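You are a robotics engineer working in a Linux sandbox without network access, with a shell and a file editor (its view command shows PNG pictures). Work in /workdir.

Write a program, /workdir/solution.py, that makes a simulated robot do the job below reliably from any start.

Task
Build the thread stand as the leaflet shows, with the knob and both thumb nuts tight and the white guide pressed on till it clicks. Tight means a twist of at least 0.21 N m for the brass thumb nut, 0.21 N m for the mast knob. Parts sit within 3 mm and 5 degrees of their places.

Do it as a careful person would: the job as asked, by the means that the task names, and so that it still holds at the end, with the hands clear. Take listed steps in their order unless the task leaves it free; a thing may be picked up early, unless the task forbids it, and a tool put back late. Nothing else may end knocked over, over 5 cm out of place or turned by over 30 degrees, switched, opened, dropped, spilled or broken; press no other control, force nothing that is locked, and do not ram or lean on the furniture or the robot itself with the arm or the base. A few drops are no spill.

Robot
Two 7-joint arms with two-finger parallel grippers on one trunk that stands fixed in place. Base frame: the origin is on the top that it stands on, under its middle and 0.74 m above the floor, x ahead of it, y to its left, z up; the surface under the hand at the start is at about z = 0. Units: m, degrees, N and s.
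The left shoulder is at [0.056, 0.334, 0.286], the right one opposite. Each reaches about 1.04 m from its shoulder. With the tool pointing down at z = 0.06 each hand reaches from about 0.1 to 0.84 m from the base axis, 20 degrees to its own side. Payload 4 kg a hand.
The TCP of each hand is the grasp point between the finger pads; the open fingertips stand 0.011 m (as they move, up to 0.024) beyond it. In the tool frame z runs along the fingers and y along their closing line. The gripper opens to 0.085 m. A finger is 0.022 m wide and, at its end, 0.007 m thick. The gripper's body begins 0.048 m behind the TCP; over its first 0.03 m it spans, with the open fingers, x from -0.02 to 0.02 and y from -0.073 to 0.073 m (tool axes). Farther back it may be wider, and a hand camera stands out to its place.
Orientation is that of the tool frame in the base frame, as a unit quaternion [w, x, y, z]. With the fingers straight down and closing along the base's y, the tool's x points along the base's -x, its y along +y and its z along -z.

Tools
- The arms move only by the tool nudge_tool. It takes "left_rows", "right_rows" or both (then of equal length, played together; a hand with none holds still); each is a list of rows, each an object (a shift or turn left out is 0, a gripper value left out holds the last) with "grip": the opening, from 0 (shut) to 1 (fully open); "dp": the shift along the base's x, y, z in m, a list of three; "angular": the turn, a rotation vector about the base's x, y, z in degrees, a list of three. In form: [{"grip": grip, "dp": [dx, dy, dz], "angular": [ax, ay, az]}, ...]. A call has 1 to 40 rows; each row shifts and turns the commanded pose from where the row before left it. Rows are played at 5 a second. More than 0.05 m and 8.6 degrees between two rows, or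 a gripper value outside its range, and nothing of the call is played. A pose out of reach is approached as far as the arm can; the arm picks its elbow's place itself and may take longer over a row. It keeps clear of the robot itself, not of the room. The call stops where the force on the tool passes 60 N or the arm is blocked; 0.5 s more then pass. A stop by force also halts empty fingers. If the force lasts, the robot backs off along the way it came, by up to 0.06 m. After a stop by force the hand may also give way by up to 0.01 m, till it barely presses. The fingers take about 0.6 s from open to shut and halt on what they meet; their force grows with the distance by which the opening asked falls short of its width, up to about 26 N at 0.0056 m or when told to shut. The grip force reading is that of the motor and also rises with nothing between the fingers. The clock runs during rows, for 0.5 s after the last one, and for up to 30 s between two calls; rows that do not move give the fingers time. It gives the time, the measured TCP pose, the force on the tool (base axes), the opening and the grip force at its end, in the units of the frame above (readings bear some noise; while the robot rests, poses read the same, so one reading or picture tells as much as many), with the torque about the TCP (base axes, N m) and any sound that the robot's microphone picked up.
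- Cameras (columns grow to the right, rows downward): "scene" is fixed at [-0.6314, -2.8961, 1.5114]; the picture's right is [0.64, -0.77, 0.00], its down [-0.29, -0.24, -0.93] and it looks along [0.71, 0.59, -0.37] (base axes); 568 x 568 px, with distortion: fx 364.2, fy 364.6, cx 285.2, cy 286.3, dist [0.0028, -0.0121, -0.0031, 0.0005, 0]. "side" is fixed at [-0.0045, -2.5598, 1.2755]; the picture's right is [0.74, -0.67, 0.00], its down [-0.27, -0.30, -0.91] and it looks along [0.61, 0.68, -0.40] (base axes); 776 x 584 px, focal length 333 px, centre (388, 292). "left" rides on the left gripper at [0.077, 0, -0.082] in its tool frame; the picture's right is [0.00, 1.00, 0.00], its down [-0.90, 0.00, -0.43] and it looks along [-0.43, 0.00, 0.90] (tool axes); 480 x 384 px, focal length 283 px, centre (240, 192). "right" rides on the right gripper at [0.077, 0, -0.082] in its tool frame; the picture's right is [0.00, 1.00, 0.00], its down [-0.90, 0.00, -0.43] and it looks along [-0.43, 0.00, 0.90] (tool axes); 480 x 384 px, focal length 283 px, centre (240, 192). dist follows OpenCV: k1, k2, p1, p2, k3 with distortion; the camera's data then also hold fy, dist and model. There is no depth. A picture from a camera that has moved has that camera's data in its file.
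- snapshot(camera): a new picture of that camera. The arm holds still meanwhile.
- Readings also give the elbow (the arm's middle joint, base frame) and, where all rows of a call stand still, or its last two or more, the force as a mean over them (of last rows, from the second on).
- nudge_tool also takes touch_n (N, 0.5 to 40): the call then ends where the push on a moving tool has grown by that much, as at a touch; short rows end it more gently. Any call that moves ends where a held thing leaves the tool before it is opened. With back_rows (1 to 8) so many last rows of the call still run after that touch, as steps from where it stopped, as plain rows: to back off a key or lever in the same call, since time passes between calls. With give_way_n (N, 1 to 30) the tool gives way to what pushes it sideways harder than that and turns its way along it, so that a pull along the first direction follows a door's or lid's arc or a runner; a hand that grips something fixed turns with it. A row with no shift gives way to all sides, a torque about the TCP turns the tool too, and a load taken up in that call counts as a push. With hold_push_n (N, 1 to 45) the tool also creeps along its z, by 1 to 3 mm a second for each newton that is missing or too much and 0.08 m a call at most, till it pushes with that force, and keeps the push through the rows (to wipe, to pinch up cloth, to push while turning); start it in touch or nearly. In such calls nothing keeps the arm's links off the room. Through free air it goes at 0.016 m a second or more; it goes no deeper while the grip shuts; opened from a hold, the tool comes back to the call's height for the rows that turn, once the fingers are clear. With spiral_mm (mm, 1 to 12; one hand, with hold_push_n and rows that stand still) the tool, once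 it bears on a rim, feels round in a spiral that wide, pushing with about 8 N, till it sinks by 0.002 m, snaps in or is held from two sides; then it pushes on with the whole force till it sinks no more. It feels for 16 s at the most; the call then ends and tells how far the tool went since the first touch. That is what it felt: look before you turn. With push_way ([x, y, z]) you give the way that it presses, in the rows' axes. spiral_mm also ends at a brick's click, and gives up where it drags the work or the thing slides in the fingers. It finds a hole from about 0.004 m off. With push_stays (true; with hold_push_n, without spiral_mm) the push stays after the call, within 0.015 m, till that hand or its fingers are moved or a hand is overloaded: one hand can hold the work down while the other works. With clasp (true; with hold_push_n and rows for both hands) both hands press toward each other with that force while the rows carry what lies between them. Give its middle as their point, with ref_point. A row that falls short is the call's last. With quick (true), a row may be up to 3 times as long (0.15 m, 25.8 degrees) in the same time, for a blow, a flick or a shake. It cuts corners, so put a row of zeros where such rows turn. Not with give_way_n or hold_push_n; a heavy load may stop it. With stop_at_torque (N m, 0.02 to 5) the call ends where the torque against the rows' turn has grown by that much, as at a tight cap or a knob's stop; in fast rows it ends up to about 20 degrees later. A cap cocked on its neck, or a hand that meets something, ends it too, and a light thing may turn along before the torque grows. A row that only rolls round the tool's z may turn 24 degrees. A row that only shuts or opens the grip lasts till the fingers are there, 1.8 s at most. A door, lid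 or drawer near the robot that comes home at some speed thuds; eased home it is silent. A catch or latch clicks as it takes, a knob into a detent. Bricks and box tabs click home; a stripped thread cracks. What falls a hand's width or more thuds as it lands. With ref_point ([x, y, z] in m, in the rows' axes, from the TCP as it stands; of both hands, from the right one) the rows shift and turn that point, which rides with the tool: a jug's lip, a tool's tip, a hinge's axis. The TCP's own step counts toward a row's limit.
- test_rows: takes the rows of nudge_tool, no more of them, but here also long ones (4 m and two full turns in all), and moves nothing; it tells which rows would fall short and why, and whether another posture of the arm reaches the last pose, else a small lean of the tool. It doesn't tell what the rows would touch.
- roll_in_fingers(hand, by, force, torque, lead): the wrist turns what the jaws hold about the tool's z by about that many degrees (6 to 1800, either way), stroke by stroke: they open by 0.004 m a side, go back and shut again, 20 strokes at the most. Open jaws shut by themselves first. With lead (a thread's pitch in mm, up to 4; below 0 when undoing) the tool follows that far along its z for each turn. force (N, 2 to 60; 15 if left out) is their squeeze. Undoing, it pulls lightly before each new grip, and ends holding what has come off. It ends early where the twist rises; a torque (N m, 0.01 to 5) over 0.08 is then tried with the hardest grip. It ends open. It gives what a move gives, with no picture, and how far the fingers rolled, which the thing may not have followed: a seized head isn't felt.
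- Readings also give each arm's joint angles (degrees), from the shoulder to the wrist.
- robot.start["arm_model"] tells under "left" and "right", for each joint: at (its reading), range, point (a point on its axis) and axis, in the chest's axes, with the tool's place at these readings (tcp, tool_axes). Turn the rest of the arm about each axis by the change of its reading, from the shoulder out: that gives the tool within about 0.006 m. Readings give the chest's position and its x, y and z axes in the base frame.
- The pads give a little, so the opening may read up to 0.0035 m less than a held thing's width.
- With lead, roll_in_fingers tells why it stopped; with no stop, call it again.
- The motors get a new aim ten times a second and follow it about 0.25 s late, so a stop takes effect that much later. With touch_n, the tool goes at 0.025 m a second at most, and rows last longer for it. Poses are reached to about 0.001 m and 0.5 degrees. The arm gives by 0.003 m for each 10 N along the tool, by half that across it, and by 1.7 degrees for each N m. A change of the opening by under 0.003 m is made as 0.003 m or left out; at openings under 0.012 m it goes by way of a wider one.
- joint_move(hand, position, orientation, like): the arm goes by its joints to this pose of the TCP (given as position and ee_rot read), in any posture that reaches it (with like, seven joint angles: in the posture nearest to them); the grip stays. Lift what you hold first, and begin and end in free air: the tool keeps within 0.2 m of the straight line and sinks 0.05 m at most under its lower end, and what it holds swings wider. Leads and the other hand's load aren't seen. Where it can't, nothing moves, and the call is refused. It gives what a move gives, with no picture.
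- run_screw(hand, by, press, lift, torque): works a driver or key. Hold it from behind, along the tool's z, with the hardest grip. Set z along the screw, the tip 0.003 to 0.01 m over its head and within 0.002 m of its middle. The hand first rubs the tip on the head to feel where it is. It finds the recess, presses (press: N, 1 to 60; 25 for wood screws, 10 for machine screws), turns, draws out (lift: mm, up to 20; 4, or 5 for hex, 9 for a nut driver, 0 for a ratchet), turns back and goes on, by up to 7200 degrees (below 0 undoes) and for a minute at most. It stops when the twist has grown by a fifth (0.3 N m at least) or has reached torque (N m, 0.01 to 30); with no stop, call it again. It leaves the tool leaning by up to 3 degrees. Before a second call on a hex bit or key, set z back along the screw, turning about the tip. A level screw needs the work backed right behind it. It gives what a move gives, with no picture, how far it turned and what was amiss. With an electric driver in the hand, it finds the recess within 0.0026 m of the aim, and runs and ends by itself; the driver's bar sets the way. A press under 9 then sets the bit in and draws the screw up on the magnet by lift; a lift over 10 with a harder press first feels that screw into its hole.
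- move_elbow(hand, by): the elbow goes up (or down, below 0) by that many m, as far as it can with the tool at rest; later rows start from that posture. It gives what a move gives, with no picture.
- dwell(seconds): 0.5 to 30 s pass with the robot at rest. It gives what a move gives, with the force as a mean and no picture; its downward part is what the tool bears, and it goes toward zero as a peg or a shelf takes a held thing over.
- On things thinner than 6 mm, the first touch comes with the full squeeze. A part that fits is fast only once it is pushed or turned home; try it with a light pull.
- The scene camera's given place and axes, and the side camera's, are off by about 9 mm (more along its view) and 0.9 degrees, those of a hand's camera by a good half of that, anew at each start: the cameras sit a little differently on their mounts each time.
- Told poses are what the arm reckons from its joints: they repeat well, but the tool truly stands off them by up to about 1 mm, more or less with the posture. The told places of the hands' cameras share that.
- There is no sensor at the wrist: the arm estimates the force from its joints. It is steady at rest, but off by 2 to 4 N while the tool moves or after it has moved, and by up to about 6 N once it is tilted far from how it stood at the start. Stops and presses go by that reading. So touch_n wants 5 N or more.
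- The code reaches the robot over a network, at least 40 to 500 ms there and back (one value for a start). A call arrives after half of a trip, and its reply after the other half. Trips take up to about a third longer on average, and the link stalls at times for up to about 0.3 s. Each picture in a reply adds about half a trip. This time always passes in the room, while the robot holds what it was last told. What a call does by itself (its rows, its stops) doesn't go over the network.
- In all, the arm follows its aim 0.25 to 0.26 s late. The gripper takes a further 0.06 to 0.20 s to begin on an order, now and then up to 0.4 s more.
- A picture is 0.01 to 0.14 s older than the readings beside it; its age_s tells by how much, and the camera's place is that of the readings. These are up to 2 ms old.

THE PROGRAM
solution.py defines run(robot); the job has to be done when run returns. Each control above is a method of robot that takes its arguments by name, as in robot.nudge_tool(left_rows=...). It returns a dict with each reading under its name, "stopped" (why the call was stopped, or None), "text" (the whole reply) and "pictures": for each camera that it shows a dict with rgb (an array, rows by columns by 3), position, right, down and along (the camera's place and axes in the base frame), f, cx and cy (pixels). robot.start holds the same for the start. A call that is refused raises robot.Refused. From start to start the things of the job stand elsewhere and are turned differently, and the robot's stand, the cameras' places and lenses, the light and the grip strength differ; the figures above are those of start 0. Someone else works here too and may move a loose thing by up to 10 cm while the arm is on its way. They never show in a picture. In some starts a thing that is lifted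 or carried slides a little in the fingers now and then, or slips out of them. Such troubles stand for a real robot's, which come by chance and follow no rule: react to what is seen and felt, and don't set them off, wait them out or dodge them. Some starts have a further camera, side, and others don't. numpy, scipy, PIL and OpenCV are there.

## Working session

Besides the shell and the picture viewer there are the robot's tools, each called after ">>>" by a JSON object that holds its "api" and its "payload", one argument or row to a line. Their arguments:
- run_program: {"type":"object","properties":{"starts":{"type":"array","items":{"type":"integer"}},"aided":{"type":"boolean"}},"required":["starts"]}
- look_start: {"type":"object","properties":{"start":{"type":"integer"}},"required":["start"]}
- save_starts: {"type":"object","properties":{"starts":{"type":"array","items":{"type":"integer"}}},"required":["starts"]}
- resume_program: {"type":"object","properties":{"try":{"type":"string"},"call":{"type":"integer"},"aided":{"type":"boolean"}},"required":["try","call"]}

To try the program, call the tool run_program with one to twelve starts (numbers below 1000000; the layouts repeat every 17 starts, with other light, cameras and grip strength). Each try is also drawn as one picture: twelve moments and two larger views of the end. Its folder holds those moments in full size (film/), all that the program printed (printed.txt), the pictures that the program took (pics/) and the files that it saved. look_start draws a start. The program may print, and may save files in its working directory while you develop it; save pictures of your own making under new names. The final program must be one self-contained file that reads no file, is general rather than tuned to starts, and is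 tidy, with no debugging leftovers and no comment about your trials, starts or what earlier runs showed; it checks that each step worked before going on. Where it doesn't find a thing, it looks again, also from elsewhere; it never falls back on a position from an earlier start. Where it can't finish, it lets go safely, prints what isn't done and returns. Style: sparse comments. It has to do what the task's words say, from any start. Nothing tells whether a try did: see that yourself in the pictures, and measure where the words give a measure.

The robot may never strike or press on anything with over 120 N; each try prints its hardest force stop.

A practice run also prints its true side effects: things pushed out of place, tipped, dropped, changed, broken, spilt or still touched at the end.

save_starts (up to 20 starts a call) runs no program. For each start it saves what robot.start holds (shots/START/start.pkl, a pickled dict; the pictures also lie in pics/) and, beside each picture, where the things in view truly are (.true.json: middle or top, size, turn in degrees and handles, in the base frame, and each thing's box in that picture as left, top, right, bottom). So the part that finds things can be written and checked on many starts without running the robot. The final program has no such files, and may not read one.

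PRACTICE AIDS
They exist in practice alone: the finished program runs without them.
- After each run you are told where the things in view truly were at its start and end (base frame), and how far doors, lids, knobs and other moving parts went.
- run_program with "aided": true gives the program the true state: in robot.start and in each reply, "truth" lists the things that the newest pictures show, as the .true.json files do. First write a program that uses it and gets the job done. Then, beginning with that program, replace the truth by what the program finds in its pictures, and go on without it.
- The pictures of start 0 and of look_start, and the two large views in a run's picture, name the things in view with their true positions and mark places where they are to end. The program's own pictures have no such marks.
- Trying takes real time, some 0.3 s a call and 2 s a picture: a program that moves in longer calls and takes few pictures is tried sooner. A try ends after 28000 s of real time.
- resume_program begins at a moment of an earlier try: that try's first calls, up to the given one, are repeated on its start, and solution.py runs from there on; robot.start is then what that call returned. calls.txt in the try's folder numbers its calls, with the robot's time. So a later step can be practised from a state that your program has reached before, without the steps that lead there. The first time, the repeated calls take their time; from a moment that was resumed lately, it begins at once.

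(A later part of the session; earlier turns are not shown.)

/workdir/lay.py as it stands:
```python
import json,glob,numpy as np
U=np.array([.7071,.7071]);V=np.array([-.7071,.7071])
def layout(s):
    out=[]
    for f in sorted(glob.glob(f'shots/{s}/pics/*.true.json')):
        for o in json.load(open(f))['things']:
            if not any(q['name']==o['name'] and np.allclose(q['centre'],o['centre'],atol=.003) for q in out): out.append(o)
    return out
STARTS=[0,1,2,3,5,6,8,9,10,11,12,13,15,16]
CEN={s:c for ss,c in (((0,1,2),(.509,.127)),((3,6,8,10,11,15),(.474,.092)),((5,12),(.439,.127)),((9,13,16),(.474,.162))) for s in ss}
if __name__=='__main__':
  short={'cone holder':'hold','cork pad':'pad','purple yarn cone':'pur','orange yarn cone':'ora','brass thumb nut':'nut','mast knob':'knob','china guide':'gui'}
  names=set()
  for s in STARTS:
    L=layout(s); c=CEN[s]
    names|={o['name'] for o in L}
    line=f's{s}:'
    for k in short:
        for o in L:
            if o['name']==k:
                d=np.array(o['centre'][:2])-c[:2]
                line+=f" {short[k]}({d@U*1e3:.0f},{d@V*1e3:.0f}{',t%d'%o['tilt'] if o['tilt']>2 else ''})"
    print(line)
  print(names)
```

```bash
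cd /workdir && cat src/f_bench.py src/g_space.py
```

```text
# ---------------------------------------------------------------- the bench

SURE = 0.5


def hunt(views, shade, half, rest, seed, spans, steps, inset):
    """Where a rectangle (posed as rest on seed) stands out most in shade; seed is shifted and turned on the bench."""
    t = np.linspace(-0.9, 0.9, 10)
    sides = [(np.c_[t, s + 0 * t, 0 * t], s * EY) for s in (-1, 1)] + [(np.c_[s + 0 * t, t, 0 * t], s * EX) for s in (-1, 1)]
    border = rest([np.vstack([P * [*half, 0] + d * inset * out for P, out in sides]) for d in (-1, 1)])
    ticks = [np.arange(-span, span + step / 2, step) for span, step in zip(spans, steps)]
    shifts = grid(ticks[0], ticks[1], [0]) @ seed.R.T
    maps = [np.where(v.free, shade(cv2.blur(v.rgb.astype(np.float32) + 8, (3, 3))), np.nan) for v in views]
    best = (-1, seed)
    for yaw in ticks[2]:
        pose = Pose(seed.p, turn(EZ, yaw) @ seed.R)
        P = pose(border) + shifts[:, None, None]
        contrast = np.array([-np.diff(v.pick(m, v.project(P)), axis=1)[:, 0] for v, m in zip(views, maps)])
        scores = (np.nansum(contrast.clip(-1, 1), 0) / np.isfinite(contrast).sum(0).clip(1)).mean(1)
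        if scores.max() > best[0]:
            best = scores.max(), pose.shifted(shifts[scores.argmax()])
    return best


def find_plate(views, seed, span):
    def green(rgb):
        return (2.5 * np.log(rgb[..., 1] / rgb[..., 0])).clip(-0.4, 0.6)
    half, rest = PLATE.half[:2], at(0, 0, 12)
    _, pose = hunt(views, green, half, rest, seed, (span, span, 90), (0.01, 0.01, 6), 0.011)
    score, pose = hunt(views, green, half, rest, pose, (0.012, 0.012, 6), (0.002, 0.002, 1), 0.005)
    return pose if score > 0.4 else None


def find_leaflet(views, board):
    def pale(rgb):
        return 2.5 * np.log(rgb[..., 2])
    half, rest = (0.21, 0.151), Pose((0, 0.0755, 0.131 - BOARD_TOP), turn(EX, 60))
    seed = board * at(0, 160, 0)
    _, pose = hunt(views, pale, half, rest, seed, (0.2, 0.05, 8), (0.008, 0.005, 2), 0.007)
    score, pose = hunt(views, pale, half, rest, pose, (0.01, 0.008, 1.5), (0.002, 0.002, 0.5), 0.004)
    return pose * rest if score > 0.2 else None


def calibrate(arm, views, plate):
    """Finds how the camera truly sits on the hand, together with the plate's pose."""
    sigma = np.r_[[0.008] * 3, np.radians([0.8] * 3), 0.02, 0.02, 0.1]
    total = np.zeros(9)
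    for reach in (14, 8, 4, 2, 1.5, 1.5):
        rows = []
        for view in views:
            P, gain, r, weight = view.match(BARE_PLATE, plate, reach)
            lens = view.camera
            rows.append((np.c_[-gain @ lens.R, -np.cross(P - lens.p, gain) @ lens.R,
                               gain[:, :2], np.cross(P - plate.p, gain)[:, 2]], r, weight))
        J, r, weight = map(np.concatenate, zip(*rows))
        x = robust_step(J, r, weight, reach / 3, total, sigma)
        total += x
        arm.mount = arm.mount * Pose(x[:3], cv2.Rodrigues(x[3:6])[0])
        for view in views:
            view.remount()
        plate = Pose(plate.p + [*x[6:8], 0], turn(EZ, np.degrees(x[8])) @ plate.R)
    for view in views:
        view.mask_fingers()
    return plate, np.mean(abs(r - J @ x) < 0.8)


def wood_colour(views, board):
    P = board(grid(np.r_[-38:-12, 13:39] / 100, np.arange(-15, 12, 2) / 100, [0]))
    return np.median(np.vstack([v.pick(v.colour, v.project(P[v.sees(P)])) for v in views]), 0)


def likeness(kind, pose, views, others):
    """How well edges and colour bear out the pose: 1 at best."""
    total, weights = 0, 0.05
    for view in views:
        _, uv, n, share = view.outline(kind.shape, pose, others)
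        if share > 0.3:
            weight = (share * 0.3 / norm(pose.p - view.camera.p)) ** 2
            total += weight * (0.7 * view.agreement(uv, n) + 0.3 * view.cover(kind, pose)[0])
            weights += weight
    return total / weights


class Bench:
    def __init__(self):
        self.board = Pose((0, 0, BOARD_TOP))
        self.base, self.rack, self.leaflet, self.stools = Thing(BASE), Thing(RACK), Thing(LEAFLET), Thing(STOOLS)
        self.parts = []

    def things(self, *but):
        return [t for t in (self.base, self.rack, self.leaflet, self.stools, *self.parts) if t.pose and t not in but]

    def floor(self, P):
        """The height of what lies under the points: the mat, the board or the base's plate."""
        u, v, _ = np.moveaxis(self.board.local(P), -1, 0)
        plate = self.base.pose is not None and (abs(self.base.pose.local(P)[..., :2]) < PLATE.half[:2]).all(-1)
        return ((abs(u) < 0.4) & (abs(v + 0.02) < 0.14)) * BOARD_TOP + plate * 13 * MM

    def settled(self, shape, pose):
        """The pose, raised or lowered till the shape rests on what is under it."""
        P = pose(shape.skin[::3])
        return pose.up(-(P[:, 2] - self.floor(P)).min())

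    def refine(self, kind, pose, views, others, leaning):
        """Fits a loose part to the views; unless it is leaning, it keeps its tilt."""
        upward = pose.R.T @ EZ
        for reach in (4, 3, 2, 1.5):
            seed = pose if leaning else pose.turned(swing(pose.R @ upward, EZ), pose(kind.shape.middle))
            pose = fit(kind.shape, self.settled(kind.shape, seed), views, (10, 10, 1), (8, 8, 15) if leaning else (0.7, 0.7, 15),
                       reaches=[reach], others=others, start=pose)
        return pose

    def laid(self, kind, R, view, pixel):
        """The part, turned by R and at rest, with its middle at pixel."""
        height = 0.03
        for _ in range(2):
            pose = self.settled(kind.shape, Pose(view.at_height(pixel, height) - R @ kind.shape.middle, R))
            height = pose(kind.shape.middle)[2]
        return pose

    def guesses(self, kind, view, spot, others):
        """The resting poses in which a part best explains the patch of its colour at spot."""
        best = []
        for tilt in (*kind.rests, *kind.leans):
            found = []
            for R in kind.attitudes(tilt):
                pixel = spot + view.cover(kind, self.laid(kind, R, view, spot), 0.4)[1]
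                pose = self.laid(kind, R, view, pixel)
                filled = view.cover(kind, pose)[0]
                if filled > 0.25:
                    edges, shift = view.slide(kind.shape, pose, others, 0.25)
                    found.append((edges + filled, self.laid(kind, R, view, pixel + shift), tilt in kind.leans))
            found.sort(key=lambda f: -f[0])
            best += found[:1] + [f for f in found if angle(f[1].z, found[0][1].z) > 90][:1]
        return [f[1:] for f in best if f[0] > 0.6 * max(b[0] for b in best)]

    def search(self, kind, views, others):
        """Parts of this kind that the views show apart from the others, the surest first."""
        found = []
        cluster = grid((-1, 0, 1), (-1, 0, 1), [0]) * kind.width / 3
        for view in views:
            for spot in view.spots(kind, self.leaflet)[:12]:
                point = view.at_height(spot, BOARD_TOP + kind.shape.middle[2])
                u, v, _ = self.board.local(point)
                known = others + [thing for thing in found if thing.score > SURE]
                if -0.56 < u < 0.49 and -0.31 < v < 0.4 and view.sees(point + cluster, known).mean() > 0.6:
                    fits = [self.judged(kind, *guess, view, views, others) for guess in self.guesses(kind, view, spot, others)]
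                    found += sorted(fits, key=lambda f: -f.score)[:1]
        return sorted(found, key=lambda f: -f.score)

    def judged(self, kind, pose, leaning, view, views, others):
        thing = Thing(kind, pose)
        near = [v for v in views if v is not view and v.sees(thing.middle[None], others)[0]]
        thing.views = [view] + sorted(near, key=lambda v: norm(v.camera.p - pose.p))[:3]
        thing.pose = self.refine(kind, pose, thing.views, others, leaning)
        core = thing.pose(0.7 * kind.shape.skin[::7] + 0.3 * kind.shape.middle)
        overlap = max(other.shape.inside(other.pose.local(core)).mean() for other in others)
        thing.score = likeness(kind, thing.pose, thing.views, others) - 0.04 * leaning - 2 * overlap
        return thing


# ---------------------------------------------------------------- room to move

def beads(a, b, radius):
    return np.linspace([*a, radius], [*b, radius], 2 + int(norm(np.subtract(a, b)) / 0.025))


def hand_boxes(width, opening=None):
    return Boxes(fingers(width, opening or width) + HAND_BODY)


class Space:
    """What one arm has to keep clear of, with the other arm at other_pose."""

    def __init__(self, bench, arm, other, other_pose, *but):
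        self.bench, self.arm = bench, arm
        tool, elbow, wrist = other.frames(other.posture(other_pose))
        self.points = np.vstack([t.pose(t.shape.skin) for t in bench.things(*but)])
        cells, self.cell_of = np.unique(np.round(self.points / 0.03), axis=0, return_inverse=True)
        self.cells, self.cell_of = cells * 0.03, self.cell_of.ravel()
        self.robot = np.vstack([beads((0, 0, 0), (0, 0, 1), 0.03), beads((-0.04, 0, 0.05), (0.04, 0, 0.05), 0.05),
                                beads(other.shoulder * [1, 1, 0], other.shoulder, 0.055), beads(other.shoulder, elbow, 0.07),
                                beads(elbow, wrist, 0.07), beads(wrist, tool.p, 0.1)])
        tall = self.cells[self.cells[:, 2] > 0.1]
        self.tall = np.vstack([self.robot, np.c_[tall, np.full(len(tall), 0.015)]])
        self.foot = beads(arm.shoulder * [1, 1, 0], arm.shoulder, 0.052)

    def gap(self, frame, boxes, balls):
        corners = frame(boxes.corners)
        least = min((corners[..., 2] - self.bench.floor(corners)).min() + 2 * MM,
                    (boxes.gaps(frame.local(balls[:, :3])) - balls[:, 3]).min(), 0.02)
        near = ((self.cells > corners.min((0, 1)) - 0.035) & (self.cells < corners.max((0, 1)) + 0.035)).all(1)
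        if least > 0 and near.any():
            near[near] = boxes.gaps(frame.local(self.cells[near])) < least + 0.026
            least = boxes.gaps(frame.local(self.points[near[self.cell_of]])).min(initial=least)
        return least

    def room(self, q, hand, load=None):
        """The least distance from the arm in posture q, and from its load, to anything else; 2 cm at most."""
        tool, elbow, wrist = self.arm.frames(q)
        balls = np.vstack([self.robot, self.foot, beads(self.arm.shoulder, elbow, 0.05)])
        least = self.gap(tool, hand, balls)
        for a, b in ((self.arm.shoulder, elbow), (elbow, wrist)) if least > 0 else ():
            P = self.tall[:, :3] - a
            along = (P @ (b - a) / norm(b - a) ** 2).clip(0, 1)
            least = min(least, (norm(P - along[:, None] * (b - a)) - self.tall[:, 3]).min() - 0.05)
        if load:
            least = min(least, self.gap(tool * load[0], load[1], balls))
        return least

    def allows(self, pose, hand, margin, load=None):
        return self.arm.reaches(pose) and self.room(self.arm.posture(pose), hand, load) >= margin

    def lifted(self, q, height):
        tool, _, wrist = self.arm.frames(q)
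        rise = max(0, height - tool.p[2])
        out, z = (wrist - self.arm.shoulder) * [1, 1, 0], wrist[2] + rise - self.arm.shoulder[2]
        excess = max(0, norm(out) - np.sqrt(max(0.01, 0.72 ** 2 - z * z)))
        new = self.arm.posture(tool.shifted(rise * EZ - excess * unit(out)))
        return (q + wrap(new - q)).clip(np.minimum(q, LIMITS[:, 0]), np.maximum(q, LIMITS[:, 1]))

    def route(self, first, goal, hand, load=None):
        """Rows that lead from posture first to goal, over whatever is in the way; None if there are none."""
        last = self.arm.posture(goal)
        ends = [(self.arm.frames(q)[0].p, min(self.room(q, hand, load), 0.004) - MM) for q in (first, last)]
        heights = [h for h in (0, 0.1, 0.13, 0.16, 0.2, 0.24, 0.29, 0.35, 0.42, 0.5)
                   if not 0 < h < min(p[2] for p, _ in ends)]
        for height in heights:
            stops = [first, self.lifted(first, height), self.lifted(last, height), last]
            legs = [np.linspace(a, b, 2 + int(abs(b - a).max() / 1.2))[1:] for a, b in zip(stops, stops[1:])]
            path = np.vstack([[first] * 6, *legs, [last] * 6])
            path = np.mean([path[k:len(path) - 6 + k] for k in range(7)], 0)
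            poses = [self.arm.frames(q)[0] for q in path]
            order = sorted(range(0, len(path), 2), key=lambda k: -(k & -k))
            if all(self.room(path[k], hand, load) >= min(0.016, *[gap + 0.25 * norm(poses[k].p - p) for p, gap in ends])
                   for k in order):
                rows = [poses[0]]
                for pose, following in zip(poses[1:], poses[2:]):
                    if norm(following.p - rows[-1].p) > 0.045 or following.degrees_to(rows[-1]) > 8.3:
                        rows.append(pose)
                return rows[1:] + [goal]

    def vantages(self, target, distance, heading=None):
        """Poses from which the camera sees target over the fingers, the handiest first."""
        now, found = self.arm.present_posture(), []
        for yaw, tilt in grid(np.arange(0, 360, 15), (0, 15, 30, 45, -15)):
            R = turn(EZ, yaw + (heading or 0)) @ DOWN @ turn(EY, tilt)
            pose = Pose(target - R @ (LENS.p + distance * turn(EY, -15) @ EZ), R)
            if self.arm.reaches(pose):
                effort = abs(self.arm.posture(pose) - now).max() if heading is None else 2 * abs(wrap(yaw))
                found.append((effort + 2 * abs(tilt), pose))
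        for _, pose in sorted(found, key=lambda f: f[0]):
            if self.allows(pose, hand_boxes(FULL_OPENING), 0.018):
                yield pose
```

```bash
cd /workdir && cat src/h_plan.py src/i_scout.py; cat dev_log.py; cat exp8.py; cat mock.py; cat t19.py
```

```text
# ---------------------------------------------------------------- grasps

# Where on a finger's pad a part may be held, the best first: mm across the finger and back from its tip.
PAD_POINTS = [(0, 10), (0, 7), (0, 4.5), (5, 6), (-5, 6), (0, 3), (7, 4), (-7, 4), (8, 3), (-8, 3)]
HOVER = 0.014


class Grasp:
    """A way to hold a part: the tool's pose in the part's frame, tilted from its axis about the closing line."""

    def __init__(self, kind, height, tilt, across, depth):
        skin, R = kind.shape.skin, DOWN @ turn(EY, tilt)
        nominal = np.ptp(skin[abs(skin[:, 2] - height) < 2 * MM, 1])
        self.tilt, tip = tilt, fingertip(nominal)
        self.tool = Pose(height * EZ - R @ [across * MM, 0, tip - depth * MM], R)
        x, y, z = self.tool.local(skin).T
        self.width = 2 * abs(y[(abs(x) < 11.5 * MM) & (z < tip + 0.5 * MM)]).max(initial=0)
        self.opening, self.loose = min(FULL_OPENING, self.width + 14 * MM), self.width + 9 * MM
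        self.back = max(0.045, tip - z.min() + 0.02)
        self.taking, self.letting_go = hand_boxes(self.width, self.opening), hand_boxes(self.width, self.loose)
        self.sound = abs(self.width - nominal) < 3.5 * MM and hand_boxes(self.width + 2 * MM).gaps(np.c_[x, y, z]).min() > 0


@functools.cache
def grasps(kind):
    """All sound grasps of a kind with their costs, the best first."""
    options = [(0.3 * abs(tilt) + 3 * k + 8 * h, Grasp(kind, height, tilt, *point)) for tilt in range(-135, 136, 15)
               for h, height in enumerate(kind.holds) for k, point in enumerate(PAD_POINTS) if tilt or not point[0]]
    return sorted((option for option in options if option[1].sound), key=lambda option: option[0])


class Goal:
    """Where a part is to go: its pose, the height at which it meets its post, and how far it may be let fall."""

    def __init__(self, pose, entry=None):
        self.pose, self.final = pose, entry is not None
        self.rise = entry - pose.p[2] if self.final else 0.01
        self.drops = [drop * MM for drop in (0.5, 3, 7, 12) if drop * MM < max(MM, self.rise - 0.025)]


def spins(kind, pose):
    """The poses in which the part looks the same."""
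    if kind.turns:
        return [pose * at(0, 0, 0, yaw) for yaw in np.arange(0, 360, 360 / kind.turns)]
    tilt = angle(pose.z, EZ)
    R = turn(EZ, bearing(pose.z)) @ turn(EY, tilt) if tilt > 5 else swing(EZ, pose.z)
    return [Pose(pose.p, R @ turn(EZ, yaw)) for yaw in np.arange(0, 360, 10)]


def easiest(space, poses, grasp, hand, clearance, rise, posture, spare=0):
    """Of the part's poses, the one that leaves the hand most room, also upward and backward, for least turning."""
    arm, options = space.arm, []
    for pose in poses:
        tool = pose * grasp.tool
        slope = angle(tool.z, -EZ)
        if slope < 70 and abs(tool.R[2, 1]) < 0.7 and arm.reaches(tool):
            q = arm.posture(tool)
            strain = (8 - np.minimum(q - LIMITS[:, 0], LIMITS[:, 1] - q)).clip(0).sum()
            strain += 0.2 * max(0, spare + q[5] - LIMITS[5, 1])
            options.append((0.3 * slope + 0.04 * abs(q - posture).max() + strain, q, pose, tool))
    best = np.inf, None, None
    for effort, q, pose, tool in sorted(options, key=lambda option: option[0]):
        if effort >= best[0]:
            break
        room = space.room(q, hand)
        cost = effort + 2.5 * max(0, 10 - room / MM)
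        ways = (share * way for way in (-grasp.back * tool.z, rise * EZ) for share in (1, 0.6, 0.3))
        if room >= clearance and cost < best[0] and all(space.allows(tool.shifted(d), hand, clearance) for d in ways):
            best = cost, pose, q
    return best


def release_for(space, kind, grasp, goal, posture):
    """The cost of bringing a held part to goal, and the part's pose as it is let go."""
    best = np.inf, None
    for drop in goal.drops:
        if 1.5 * drop / MM < best[0]:
            cost, pose, _ = easiest(space, spins(kind, goal.pose.up(drop)), grasp, grasp.letting_go, MM,
                                    goal.rise + HOVER - drop, posture, 300 * (kind.screwed and goal.final))
            best = min(best, (cost + 1.5 * drop / MM, pose), key=lambda option: option[0])
    return best


class Plan:
    def __init__(self, cost, arm, grasp, pick, goal):
        self.cost, self.arm, self.grasp, self.pick, self.goal = cost, arm, grasp, pick, goal
        self.standoff = pick.shifted(-grasp.back * pick.z)


def plan_move(spaces, kind, pose, goal, options=None):
    """The easiest way for one of the arms to take a part from pose to goal; None if there is none."""
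    best = None
    for cost, grasp in options or grasps(kind):
        if best and cost > best.cost - 15:
            break
        if kind.screwed and goal.final and grasp.tilt or abs(angle(goal.pose.z, EZ) - abs(grasp.tilt)) > 65:
            continue
        for space in spaces:
            taking, spun, q = easiest(space, spins(kind, pose), grasp, grasp.taking, 3 * MM, 0.03, space.arm.present_posture())
            total = cost + taking + release_for(space, kind, grasp, goal, q)[0] if spun else np.inf
            if total < (best.cost if best else np.inf):
                best = Plan(total, space.arm, grasp, spun * grasp.tool, goal)
    return best


def clearings(bench, thing):
    """Level spots near the base with most room round them, the best first."""
    spots = bench.board(grid(np.arange(-0.3, 0.31, 0.02), np.arange(-0.23, 0.1, 0.02), [0]))
    points = np.vstack([t.pose(t.shape.skin[::9]) for t in bench.things(thing)])
    around = grid((-1, 0, 1), (-1, 0, 1), [0]) * (thing.shape.radius + 0.008)
    spots = spots[np.ptp(bench.floor(spots[:, None] + around), axis=1) == 0]
    room = np.array([(norm((points - spot)[:, :2]) - 0.4 * points[:, 2]).min() for spot in spots]) - thing.shape.radius
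    merit = room.clip(max=0.04) - 0.25 * abs(norm(spots[:, :2]) - 0.5).clip(0.1) - 0.05 * norm(spots - bench.base.pose.p)
    chosen = []
    for k in np.argsort(-merit):
        if room[k] > 0.005 and all(norm(spots[k] - spot) > 0.07 for spot in chosen):
            chosen.append(spots[k])
    return chosen[:4]


def resting_places(bench, thing, tilt):
    """Where a part may be put down for a while at this tilt."""
    for spot in clearings(bench, thing)[:2]:
        for yaw in bearing(-spot) + np.array((0, 60, -60, 180) if tilt or thing.kind.turns else [0]):
            R = turn(EZ, yaw) @ turn(EY, tilt)
            yield Goal(bench.settled(thing.shape, Pose(spot - R @ thing.shape.middle, R)))


def plan_aside(spaces, thing, goal=None):
    """A move to a resting place from which the part can go on toward goal."""
    bench, kind = spaces[0].bench, thing.kind
    standing = list(resting_places(bench, thing, 0))
    for tilt in (0, *kind.rights_from, *kind.rests[1:2]):
        for rest in resting_places(bench, thing, tilt):
            first = plan_move(spaces, kind, thing.pose, rest)
            then = rest.pose if tilt > 45 else bench.settled(kind.shape, rest.pose * Pose(R=turn(EY, -tilt)))
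            onward = standing[0] if tilt > 45 and kind.screwed else goal
            if first and (not goal or plan_move(spaces, kind, then, onward)):
                return first


# ---------------------------------------------------------------- looking about

PARKED = {'right': Pose((0.38, -0.42, 0.3), turn(EZ, -15) @ DOWN), 'left': Pose((0.46, 0.58, 0.34), turn(EZ, 30) @ DOWN)}

# Looks over the bench: the aim (mm from the base's middle, along the board), the distance and the camera's side.
SURVEY = {'right': [(-120, 40, 420, -90), (-400, 30, 400, -90), (-390, -50, 400, 0), (-130, -90, 400, 90),
                    (0, 0, 270, 90), (0, 0, 270, 0), (0, 0, 270, -90)],
          'left': [(40, 60, 420, -90), (300, 140, 400, -90), (310, -60, 400, -45), (190, -110, 400, 180),
                   (0, 0, 270, 180), (0, 0, 270, -90), (0, 0, 270, 0)]}


class Scout:
    def __init__(self, robot):
        self.robot, self.bench = robot, Bench()
        self.arms = {hand: Arm(robot, hand) for hand in PARKED}
        self.views = []

    def other(self, arm):
        return self.arms['left' if arm.hand == 'right' else 'right']

    def space(self, arm, *but):
        other = self.other(arm)
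        return Space(self.bench, arm, other, PARKED[other.hand], *but)

    def travel(self, arm, goal, opening=None, load=None):
        """Moves through free air; load is the held thing and its pose in the tool's frame."""
        other = self.other(arm)
        if goal is not PARKED[arm.hand] and norm(other.aim.p - PARKED[other.hand].p) > 0.02:
            self.travel(other, PARKED[other.hand])
        space = self.space(arm, *load[:1]) if load else self.space(arm)
        hand = hand_boxes(*sorted((arm.width, opening or arm.width)))
        rows = space.route(arm.present_posture(), goal, hand, load and (load[1], load[0].shape.bounds))
        if rows is None:
            raise Trouble('no free way for the ' + arm.hand + ' hand')
        stopped = arm.play(rows, opening)
        if stopped or not arm.arrived():
            arm.aim = arm.pose
            raise Trouble(f'the {arm.hand} hand fell short: {stopped}')

    def look(self, arm):
        self.views = self.views[-19:] + [arm.look()]
        return self.views[-1]

    def look_at(self, arm, target, distance, heading=None):
        for pose in itertools.islice(self.space(arm).vantages(target, distance, heading), 3):
            try:
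                self.travel(arm, pose, FULL_OPENING)
                return self.look(arm)
            except Trouble as trouble:
                print(trouble)

    def wake(self):
        """Lifts both hands and brings the arms into the posture that the routes count on."""
        for arm in self.arms.values():
            arm.line(Pose([*arm.aim.p[:2], max(arm.aim.p[2], 0.36)], arm.aim.R))
        for arm in (self.arms['left'], self.arms['right']):
            for R in (turn(EZ, yaw) for yaw in (0, 90, -90)):
                if arm.swing_to(Pose(PARKED[arm.hand].up(0.04).p, R @ PARKED[arm.hand].R)):
                    break
            self.travel(arm, PARKED[arm.hand])

    def find_board(self):
        arm = self.arms['right']
        for x, y in ((0.45, 0.08), (0.5, -0.2), (0.4, 0.3), (0.25, 0)):
            view = self.look_at(arm, np.array([x, y, 0]), 0.46, 0)
            plate = view and find_plate([view], Pose((x, y, BOARD_TOP)), 0.25)
            if plate:
                away = np.sign(plate.R[:, 1] @ (self.arms['left'].shoulder - plate.p))
                return Pose(plate.p, plate.R * [away, away, 1])
        raise Trouble('the base is not to be seen')

    def survey(self, arm, spots):
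        board = self.bench.board
        views = [self.look_at(arm, board([u * MM, v * MM, 0]), distance * MM, bearing(board.R[:, 0]) + side)
                 for u, v, distance, side in spots]
        return [view for view in views if view]

    def get_bearings(self):
        bench = self.bench
        self.wake()
        bench.base.pose = bench.board = bench.rack.pose = bench.stools.pose = self.find_board()
        bench.leaflet.pose = bench.board * Pose((0, 0.225, 0.122), turn(EX, 60))
        plates = []
        for arm in self.arms.values():
            views = self.survey(arm, SURVEY[arm.hand])
            plate, share = calibrate(arm, views, find_plate(views[-3:], bench.base.pose, 0.0) or bench.base.pose)
            print(arm.hand, 'calibrated', round(share, 2), np.round(plate.p / MM, 1), round(bearing(plate.R[:, 0]), 2))
            plates.append(plate)
        bench.base.pose = bench.board = bench.rack.pose = bench.stools.pose = plates[0].toward(plates[1], 0.5)
        bench.leaflet.pose = find_leaflet(self.views, bench.board) or bench.leaflet.pose


# dev only
import pickle, time
_look = Arm.look
_count = [0]
TRUTH = []
TAG = ['']
def look(self):
    v = _look(self)
    p = self.shot['pictures'][self.hand]
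    for o in self.shot.get('truth') or []:
        TRUTH[:] = [q for q in TRUTH if not (q['name'] == o['name'] and norm(np.subtract(q['centre'], o['centre'])) < .01)] + [o]
    _count[0] += 1
    v.number = _count[0]
    pickle.dump(dict(p, rgb=cv2.imencode('.png', np.asarray(p['rgb']))[1], hand=self.hand, tcp=(self.pose.p, self.pose.R), width=self.width, mount=(self.mount.p, self.mount.R), cast=self.wood,
                     truth=self.shot.get('truth'), tag=TAG[0], t=self.reply['t'], joints=self.joints), open(f'v{_count[0]:03d}.pkl', 'wb'))
    return v
Arm.look = look
def run(robot):
    s = Scout(robot)
    for o in robot.start.get('truth') or []: TRUTH.append(o)
    s.get_bearings()
    b = s.bench
    print('t', s.arms['left'].reply['t'], 'leaflet', np.round(b.board.local(b.leaflet.pose.p) / MM), round(bearing(b.leaflet.pose.R[:, 0]), 1),
          [(np.round(a.mount.p / MM, 1).tolist(), np.round(rotation_vector(a.mount.R), 2).tolist(), round(a.joints[2])) for a in s.arms.values()])
    kinds = {k.name: k for k in LOOSE + [r[0] for r in RACKED]}
    for o in list(TRUTH):
        if o['name'] in kinds:
            k = kinds[o['name']]; b.parts.append(Thing(k, Pose(np.array(o['centre']) - k.shape.middle * (o['tilt'] < 45), b.board.R)))
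    rng = np.random.default_rng(int(abs(s.arms['left'].mount.p[0]) * 1e7))
    todo = [t for t in b.parts if t.kind in LOOSE or t.kind.turns == 4] + [t for t in b.parts if t.kind in (DISC, SPRING, GUIDE_ARM) and rng.random() < .35]
    for t in sorted(todo, key=lambda t: -b.board.local(t.middle)[0]):
        arm = s.arms['left' if b.board.local(t.middle)[0] > -.05 else 'right']
        TAG[0] = t.kind.name
        if not s.look_at(arm, t.middle, .17 + t.shape.height / 2): print('no view', t.kind.name)
    print('t', arm.reply['t'], [round(a.joints[2]) for a in s.arms.values()])
    pickle.dump(TRUTH, open('truth.pkl', 'wb'))
"""Kinematic stand-in for quick checks of the logic (no physics; pictures replayed or blank)."""
import pickle,numpy as np
from scipy.spatial.transform import Rotation as Rot
import lib0
class Refused(Exception): pass
class Mock:
    Refused=Refused
    def __init__(s,start=0,render=None):
        s.start=pickle.load(open(f'shots/{start}/start.pkl','rb')); s.st=dict(s.start); s.render=render; s.t=0; s.calls=0
        s.P={h:(np.array(s.st[h+'_position']),lib0.q2R(s.st[h+'_ee_rot'])) for h in('left','right')}
    def out(s):
        s.calls+=1
        for h,(p,R) in s.P.items():
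            s.st[h+'_position']=p.tolist(); s.st[h+'_ee_rot']=lib0.R2q(R); s.st[h+'_joint angles']=lib0.like(h,p,R)
        s.st['t']=round(s.t,1); s.st['stopped']=None; return dict(s.st)
    def nudge_tool(s,left_rows=None,right_rows=None,**k):
        for h,rows in(('left',left_rows),('right',right_rows)):
            if not rows: continue
            assert len(rows)<=40
            for r in rows:
                p,R=s.P[h]; d=np.array(r.get('dp',[0,0,0])); w=np.array(r.get('angular',[0,0,0]))
                roll=np.linalg.norm(d)<1e-9 and np.linalg.norm(np.cross(w,R[:,2]))<.05
                assert np.linalg.norm(d)<=.05 and np.linalg.norm(w)<=(24 if roll else 8.6),(d,w)
                s.P[h]=(p+d,Rot.from_rotvec(w,degrees=True).as_matrix()@R)
                if 'grip' in r: s.st[h+'_gripper_width']=r['grip']*.085
            s.t+=.2*len(rows)+.7
        return s.out()
    def joint_move(s,hand,position,orientation,like=None):
        s.P[hand]=(np.array(position),lib0.q2R(orientation)); s.t+=8; return s.out()
    def snapshot(s,camera):
        p,R=s.P[camera]; C=R@lib0.CAM_R
        pic=dict(position=p+R@lib0.CAM_P,right=C[:,0],down=C[:,1],along=C[:,2],f=283.,cx=240,cy=192)
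        pic['rgb']=s.render(pic); return {'pictures':{camera:pic}}
from t20 import *
for s in map(int,sys.argv[1:]):
    S,b=setup(s)
    g=[t for t in b.parts if t.kind is GUIDE][0]
    if angle(g.pose.z,EZ)<60:
        R=turn(EZ,70)@turn(EY,90); g.pose=b.settled(g.shape,Pose(g.middle-R@g.shape.middle,R))
    line=f's{s}'; t0=time.time()
    for kind,place,entry in STEPS:
        goal=Goal(b.base.pose*place,(entry+9)*MM)
        th=min([t for t in b.parts if t.kind is kind and not t.seat],key=lambda t:norm(t.middle-goal.pose.p))
        n=kind.name.split()[-1 if kind.shape is not CONE else 0][:3]
        for k in range(4):
            t=time.time(); sp=[S.space(a,th) for a in S.arms.values()]; P=plan_move(sp,kind,th.pose,goal) or plan_aside(sp,th,goal); t=time.time()-t
            if not P: line+=f' {n}:NONE{np.round(b.board.local(th.middle)[:2]/MM).astype(int)}'; break
            if P.cost>62 or not P.goal.final or k: line+=f" {n}:{P.arm.hand[0]}{P.cost:.0f}t{P.grasp.tilt}"+('' if P.goal.final else f'>{np.round(b.board.local(P.goal.pose.p)[:2]/MM).astype(int)}')+(f'({t:.0f}s)' if t>6 else '')
            if P.goal.final: break
            th.pose=P.goal.pose if angle(P.goal.pose.z,EZ)>45 else b.settled(th.shape,Pose(P.goal.pose.p))
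        th.pose=goal.pose; th.seat=place
    print(line,f'{time.time()-t0:.0f}s',flush=True)
```

```bash
cd /workdir && ls && ls runs | head -50 && cat t20.py && cat dsl.py && cat t14.py
```

```text
build.sh
cal0.pkl
colours.pkl
core.py
crop.py
dev_log.py
ds.py
dsl.py
exp1.py
exp2.py
exp3.py
exp4.py
exp5.py
exp6.py
exp7.py
exp8.py
exph.py
found1.pkl
found10.pkl
found11.pkl
found12.pkl
found13.pkl
found15.pkl
found16.pkl
found2.pkl
found3.pkl
found5.pkl
found6.pkl
found8.pkl
found9.pkl
kin.py
lay.py
lib0.py
m0.png
m1.png
m2.png
m3.png
mock.py
mont.py
o1.txt
o2.txt
ov.py
pics
prof
runs
shots
show.py
solution.py
src
start0
t1.py
t10.py
t11.py
t12.py
t13.py
t14.py
t15.py
t16.py
t17.py
t18.py
t19.py
t2.py
t20.py
t21.py
t3.py
t4.py
t5.py
t6.py
t7.py
t8.py
t9.py
tt.py
tt2.py
v.png
vis0.py
002_start0
003_start0
004_start0
005_start0
006_start0
007_start0
008_start0
009_start0
010_start0
010_start5
011_start0
012_start1
012_start10
012_start11
012_start12
012_start13
012_start16
012_start2
012_start3
012_start5
012_start6
012_start8
012_start9
013_start1
014_start10
014_start11
014_start12
014_start13
014_start15
014_start16
014_start2
014_start3
014_start5
014_start6
014_start8
014_start9
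from dsl import *
import mock,time,collections
kinds={k.name:k for k in LOOSE+[r[0] for r in RACKED]}
def setup(s):
    arms,V=views(RUNS[s],15); b=bench(s,arms,V)
    b.parts=[Thing(kinds[n],Pose(p,R)) for n,p,R in pickle.load(open(f'found{s}.pkl','rb'))[0]]
    S=Scout(mock.Mock(s)); S.bench=b
    for a in S.arms.values(): a.aim=PARKED[a.hand]; a.joints[6]=a.side*a.posture(a.aim)[5]
    return S,b
def culprit(b,th,tool,hand,arm):
    out=[(hand.gaps(tool.local(t.pose(t.shape.skin))).min(),t.kind.name[-7:]) for t in b.things(th)]
    c=tool(hand.corners); out.append(((c[...,2]-b.floor(c)).min()+.002,'floor'))
    g,n=min(out); 
    if g<.003 and n!='floor':
        t=[t for t in b.things(th) if t.kind.name[-7:]==n]; 
        P=np.vstack([tool.local(x.pose(x.shape.skin)) for x in t]); d=norm(np.maximum(abs(P[:,None]-hand.mid)-hand.core,0)).min(0); n+=str(d.argmin())
    return f'{n}:{g*1e3:.0f}'
def why(s,kind,uv,tilts,point=(0,4.5),h=0):
    S,b=setup(s); th=min([t for t in b.parts if t.kind is kind],key=lambda t:norm(b.board.local(t.middle)[:2]-np.array(uv)*MM))
    print('s',s,kind.name,'axis',np.round(b.board.R.T@th.pose.z,2),np.round(b.board.local(th.middle)/MM))
    for tilt in tilts:
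        g=Grasp(kind,kind.holds[h],tilt,*point); line=f' t{tilt} {"" if g.sound else "unsound"}'; c=collections.Counter()
        for a in S.arms.values():
            sp=S.space(a,th)
            for k,p in enumerate(spins(kind,th.pose)):
                tool=p*g.tool
                if angle(tool.z,-EZ)>70 or abs(tool.R[2,1])>.7: continue
                q=a.posture(tool)
                if not a.reaches(tool): c[a.hand[0]+'J%d'%np.argmax((q<=LIMITS[:,0])|(q>=LIMITS[:,1]))]+=1; continue
                r=sp.room(q,g.taking)
                if r<.003: x=culprit(b,th,tool,g.taking,None); c[a.hand[0]+' '+(x.split(':')[0] if int(x.split(':')[1])<=3 else 'robot')]+=1
                elif not all(sp.allows(tool.shifted(d),g.taking,.003) for d in(-g.back*tool.z,.03*EZ)): c[a.hand[0]+' way']+=1
                else: c[a.hand[0]+' OK']+=1
        print(line,dict(c))
if __name__=='__main__':
    why(2,HOLDER,(379,-193),(-45,-30,30,45),(0,7),1)
    why(12,PAD,(-490,-2),(-30,-15,0,15,30),(0,3))
    why(12,HOLDER,(-445,13),(-90,-60,60,90),(0,7),1)
    why(13,PURPLE,(-496,98),(-90,-60,60,90),(0,10))
    why(16,PURPLE,(-495,-129),(-90,-60,60,90),(0,10))
    why(15,NUT,(409,-72),(-45,-15,0,15,45),(0,4.5))
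"""load dataset as Views (dev)"""
import pickle,glob,cv2,numpy as np,sys
import core as C
from core import *
from lay import CEN,layout
from show import mont
RUNS={int(r.split('start')[1]):r for r in glob.glob('runs/013_*')+glob.glob('runs/014_*')}
class FA:
    def __init__(s,hand): s.hand=hand; s.mount=Pose(); s.wood=np.zeros(3); s.shoulder=np.array([.06,.33 if hand=='left' else -.33,.286])
def raw(f):
    d=pickle.load(open(f,'rb')); d['rgb']=cv2.imdecode(d['rgb'],1); return d
def views(run,upto=999,only=None):
    fs=sorted(glob.glob(run+'/v[0-9]*.pkl'))
    arms={h:FA(h) for h in('left','right')}
    heads=[pickle.load(open(f,'rb')) for f in fs]
    for d in heads: arms[d['hand']].mount=Pose(*d['mount']); arms[d['hand']].wood=d['cast']
    out=[]
    for k,d in enumerate(heads[:upto]):
        if only and k+1 not in only: continue
        d['rgb']=cv2.imdecode(d['rgb'],1)
        a=arms[d['hand']]; a.pose=Pose(*d['tcp']); a.width=d['width']
        v=View(d,a); v.tag=d['tag']; v.number=k+1; v.truth=d['truth']; v.t=d['t']; v.extra=d.get('extra'); out.append(v)
    return arms,out
def truth(s):
    T=pickle.load(open(RUNS[s]+'/truth.pkl','rb'))
    for o in layout(s):
        if not any(q['name']==o['name'] and np.allclose(q['centre'],o['centre'],atol=.003) for q in T): T.append(o)
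    return T
def board(s): return Pose((*CEN[s],.009),turn(EZ,45))

def bench(s,arms,V):
    b=Bench(); b.board=b.base.pose=b.rack.pose=b.stools.pose=board(s)
    import re
    u,v,yaw=map(float,re.search(r'leaflet \[\s*(\S+)\s+(\S+)\s+\S+\] (\S+)',open(RUNS[s]+'/printed.txt').read()).groups())
    b.leaflet.pose=Pose(b.board([u*MM,v*MM,.122]),turn(EZ,yaw)@turn(EX,60))
    for h,a in arms.items(): a.wood=wood_colour([v for v in V[:15] if v.arm is a],b.board)
    b.parts=[Thing(k,b.board*p) for k,p in RACKED]
    return b
def tile(v,kind,pose,others=(),S=260,text='',held=False,shape=None):
    shape=shape or kind.shape
    c=v.project(pose(shape.middle)); r=max(14,1.25*v.size(shape,pose(shape.middle))); k=S/(2*r)
    M=np.array([[k,0,S/2-k*c[0]],[0,k,S/2-k*c[1]]])
    im=cv2.warpAffine(np.ascontiguousarray(v.rgb[:,:,::-1]),M,(S,S),flags=cv2.INTER_CUBIC)
    P,uv,n,sh=v.outline(shape,pose,others,held)
    for p in uv@M[:,:2].T+M[:,2]: cv2.circle(im,(int(p[0]*8),int(p[1]*8)),7,(255,255,0),-1,cv2.LINE_AA,3)
    cv2.putText(im,f'{getattr(v,"number","")} {text} e{v.agreement(uv,n) if len(uv) else 0:.2f}',(3,13),0,.42,(0,255,255),1)
    return im
from dsl import *
import time
for s in map(int,sys.argv[1:]):
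    T=truth(s); arms,V=views(RUNS[s],15); b=bench(s,arms,V); line=f's{s}'; t=time.time()
    for k in dict.fromkeys(LOOSE):
        F=b.search(k,V,b.things()); line+=' '+k.name.split()[-1 if k.shape is not CONE else 0][:3]
        kept=[]
        for th in F:
            sc=th.score
            if any(norm(th.middle-o.middle)<k.shape.radius for o in kept): continue
            kept.append(th)
            tr=[o for o in T if o['name']==k.name]; o=min(tr,key=lambda o:norm(th.middle[:2]-o['centre'][:2])) if tr else None
            d=norm(th.middle[:2]-o['centre'][:2])*1e3 if o else 999
            t_=angle(th.pose.z,EZ); extra=len(kept)>LOOSE.count(k)
            if extra and sc<.3: break
            line+=f" {sc:.2f}"+((f"(t{t_:.0f}/{o['tilt']} d{d:.0f})" if d>2.5 or abs(t_-o['tilt'])>3.5 else '') if d<30 else f"F{np.round(b.board.local(th.middle)[:2]*1e3).astype(int)}")
            if len(kept)>LOOSE.count(k): break
        b.parts+=kept[:LOOSE.count(k)]
    pickle.dump(([(t.kind.name,t.pose.p,t.pose.R) for t in b.parts],),open(f'found{s}.pkl','wb'))
    print(line,f'{time.time()-t:.0f}s')
```

View /workdir/start0/pics/000_right.png

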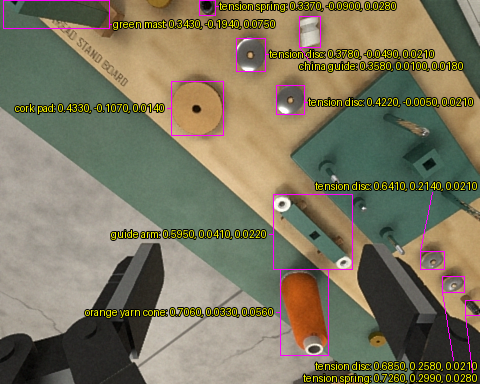

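```bash
cd /workdir && ls runs/003_start0 runs/003_start0/pics runs/002_start0 runs/010_start0 | head -120; cat exph.py; cat exp3.py | head -60
```

```text
runs/002_start0:
calls.txt
film
film.png
p_1.pkl
p_2.pkl
p_3.pkl
p_4.pkl
p_5.pkl
pics
printed.txt
solution.py

runs/003_start0:
calls.txt
film
film.png
p_l_arm_135.pkl
p_l_arm_45.pkl
p_l_base_0.pkl
p_l_base_180.pkl
p_l_base_225.pkl
p_l_base_90.pkl
p_l_knob_0.pkl
p_l_knob_90.pkl
p_r_base_-20.pkl
p_r_base_135.pkl
p_r_base_225.pkl
p_r_base_290.pkl
p_r_base_45.pkl
p_r_china_135.pkl
p_r_china_225.pkl
p_r_china_45.pkl
p_r_cone_135.pkl
p_r_cone_225.pkl
p_r_disc_135.pkl
p_r_disc_225.pkl
p_r_disc_45.pkl
p_r_mast_135.pkl
p_r_mast_225.pkl
p_r_mast_45.pkl
p_r_near_135.pkl
p_r_near_225.pkl
p_r_near_45.pkl
p_r_tilt_225_25.pkl
pics
printed.txt
solution.py

runs/003_start0/pics:
000_left.json
000_left.png
000_right.json
000_right.png
000_scene.json
000_scene.png
000_side.json
000_side.png
005_right.json
005_right.png
008_right.json
008_right.png
011_right.json
011_right.png
013_right.json
013_right.png
016_right.json
016_right.png
019_right.json
019_right.png
022_right.json
022_right.png
025_right.json
025_right.png
027_right.json
027_right.png
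031_right.json
031_right.png
034_right.json
034_right.png
037_right.json
037_right.png
040_right.json
040_right.png
042_right.json
042_right.png
045_right.json
045_right.png
049_right.json
049_right.png
051_right.json
051_right.png
054_right.json
054_right.png
056_right.json
056_right.png
059_right.json
059_right.png
065_left.json
065_left.png
068_left.json
068_left.png
070_left.json
070_left.png
072_left.json
072_left.png
075_left.json
075_left.png
077_left.json
077_left.png
080_left.json
080_left.png
082_left.json
082_left.png

runs/010_start0:
calls.txt
film
film.png
p_l_hand2.pkl
def tip(w): return 0.011+np.sqrt(.0575**2-(w/2-.0055)**2)-.044
U=np.array([np.cos(np.radians(44.87)),np.sin(np.radians(44.87)),0]); V=np.cross([0,0,1],U); Z=np.array([0,0,1.])
def uv(u,v,z): return np.array([.5093,.1273,0])+(u*U+v*V+z*Z)*1e-3
def rep(b,h,tag,r=None):
    r=r or b.st
    extra={k:v for k,v in r.items() if not(k.startswith('left_') or k.startswith('right_') or k.startswith('chest') or k.startswith('stopped') or 'joints allow' in k or k in('text','truth','pictures','t')) and v is not None}
    if r['stopped']: extra['stop']=r['stopped'][:17]+r['stopped'][30:75]
    p=np.array(r[h+'_position'])-uv(0,0,0)
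    print(f"{tag:14s} t={r['t']} uvz={np.round([p@U*1e3,p@V*1e3,p[2]*1e3],1)} F={r[h+'_force']} T={r[h+'_wrist_torque']} w={r[h+'_gripper_width']} ff={r[h+'_finger_force']}",extra)
def exact(b,h,p,R,**k):
    b.move(h,p,R,**k)
    p1,R1=b.pose(h); e=np.linalg.norm(p1-p)*1e3; a=np.degrees(Rot.from_matrix(R1@R.T).magnitude())
def grip(b,h,w): return b.call('nudge_tool',**{h+'_rows':[{'grip':float(min(1,w/.085))}]})
def shift(b,h,d,step=.04,**k):
    n=int(np.ceil(np.linalg.norm(d)/step)); return b.call('nudge_tool',**{h+'_rows':[{'dp':(np.array(d)/n).tolist()}]*n},**k)
def pick(b,h,p,R,w,tag,hi=.15,extra=.016):
    q=b.pose(h)[0]; b.move(h,[q[0],q[1],max(q[2],hi)])
    b.move(h,[p[0],p[1],hi],R,grip=min(1,(w+extra)/.085))
    exact(b,h,p+.03*Z,R)
    rep(b,h,tag+' down',shift(b,h,-.03*Z,touch_n=8))
    rep(b,h,tag+' shut',grip(b,h,0)); b.snap(h,'r_'+tag+'_grip')
    rep(b,h,tag+' lift',b.move(h,[p[0],p[1],hi]))
def put(b,h,p,R,travel,tag,hi=.15,touch=7):
    b.move(h,[p[0],p[1],hi],R)
    exact(b,h,p,R); b.snap(h,'r_'+tag+'_hover'); rep(b,h,tag+' hover')
    rep(b,h,tag+' in',shift(b,h,-travel*Z,step=.004,touch_n=touch))
def leave(b,h,w,tag,hi=.15):
    rep(b,h,tag+' open',grip(b,h,w)); q=b.pose(h)[0]; b.move(h,[q[0],q[1],hi])
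def tr(b,names):
    for o in b.r.snapshot(camera='right').get('truth'):
        if o['name'] in names and abs(o['centre'][0]-.5)<.12:
            p=np.array(o['centre'])-uv(0,0,0); print('      ',o['name'],np.round([p@U*1e3,p@V*1e3,p[2]*1e3]),o['tilt'],o['foot_top_z'])
def run(robot):
    b=B(robot); h='right'
    b.move(h,uv(-66,-52,150),down(200),grip=.5)
    exact(b,h,uv(-66,-52,88.5),down(200))
    def tw(deg,n,tag,**k):
        r=b.call('nudge_tool',right_rows=[{'angular':[0,0,-deg/n]}]*n,**k)
        R=b.pose(h)[1]; print(f"{tag:10s} t={r['t']} yaw={np.degrees(np.arctan2(-R[1,0],-R[0,0])):.1f} z={r['right_position'][2]*1e3:.1f} F={r['right_force']} T={r['right_wrist_torque']} w={r['right_gripper_width']}",r['stopped'] and r['stopped'][:110],r.get('heard'))
    for k in range(2): tw(-10,2,'open-')
    for k in range(4): tw(5,2,'open+')
    rep(b,h,'shut',grip(b,h,0)); b.snap(h,'r_t0')
    for k in range(6): tw(2,2,'grip+')
    tw(20,5,'grip+'); b.snap(h,'r_t1')
    for k in range(6): tw(-2,2,'grip-')
    for k in range(3): tw(-10,3,'grip-')
    tw(-60,5,'grip-')
    for k in range(4): tw(48,4,'stop.25',stop_at_torque=.25)
    for k in range(2): tw(24,12,'stop.35',stop_at_torque=.35)
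    b.snap(h,'r_t2')
    rep(b,h,'open',grip(b,h,.042))
    tw(-96,4,'back')
    for k in range(2): tw(48,4,'free.1',stop_at_torque=.1)
    tr(b,['brass thumb nut','tension spring','thread stand base'])
    b.move(h,uv(-66,-52,150))
```

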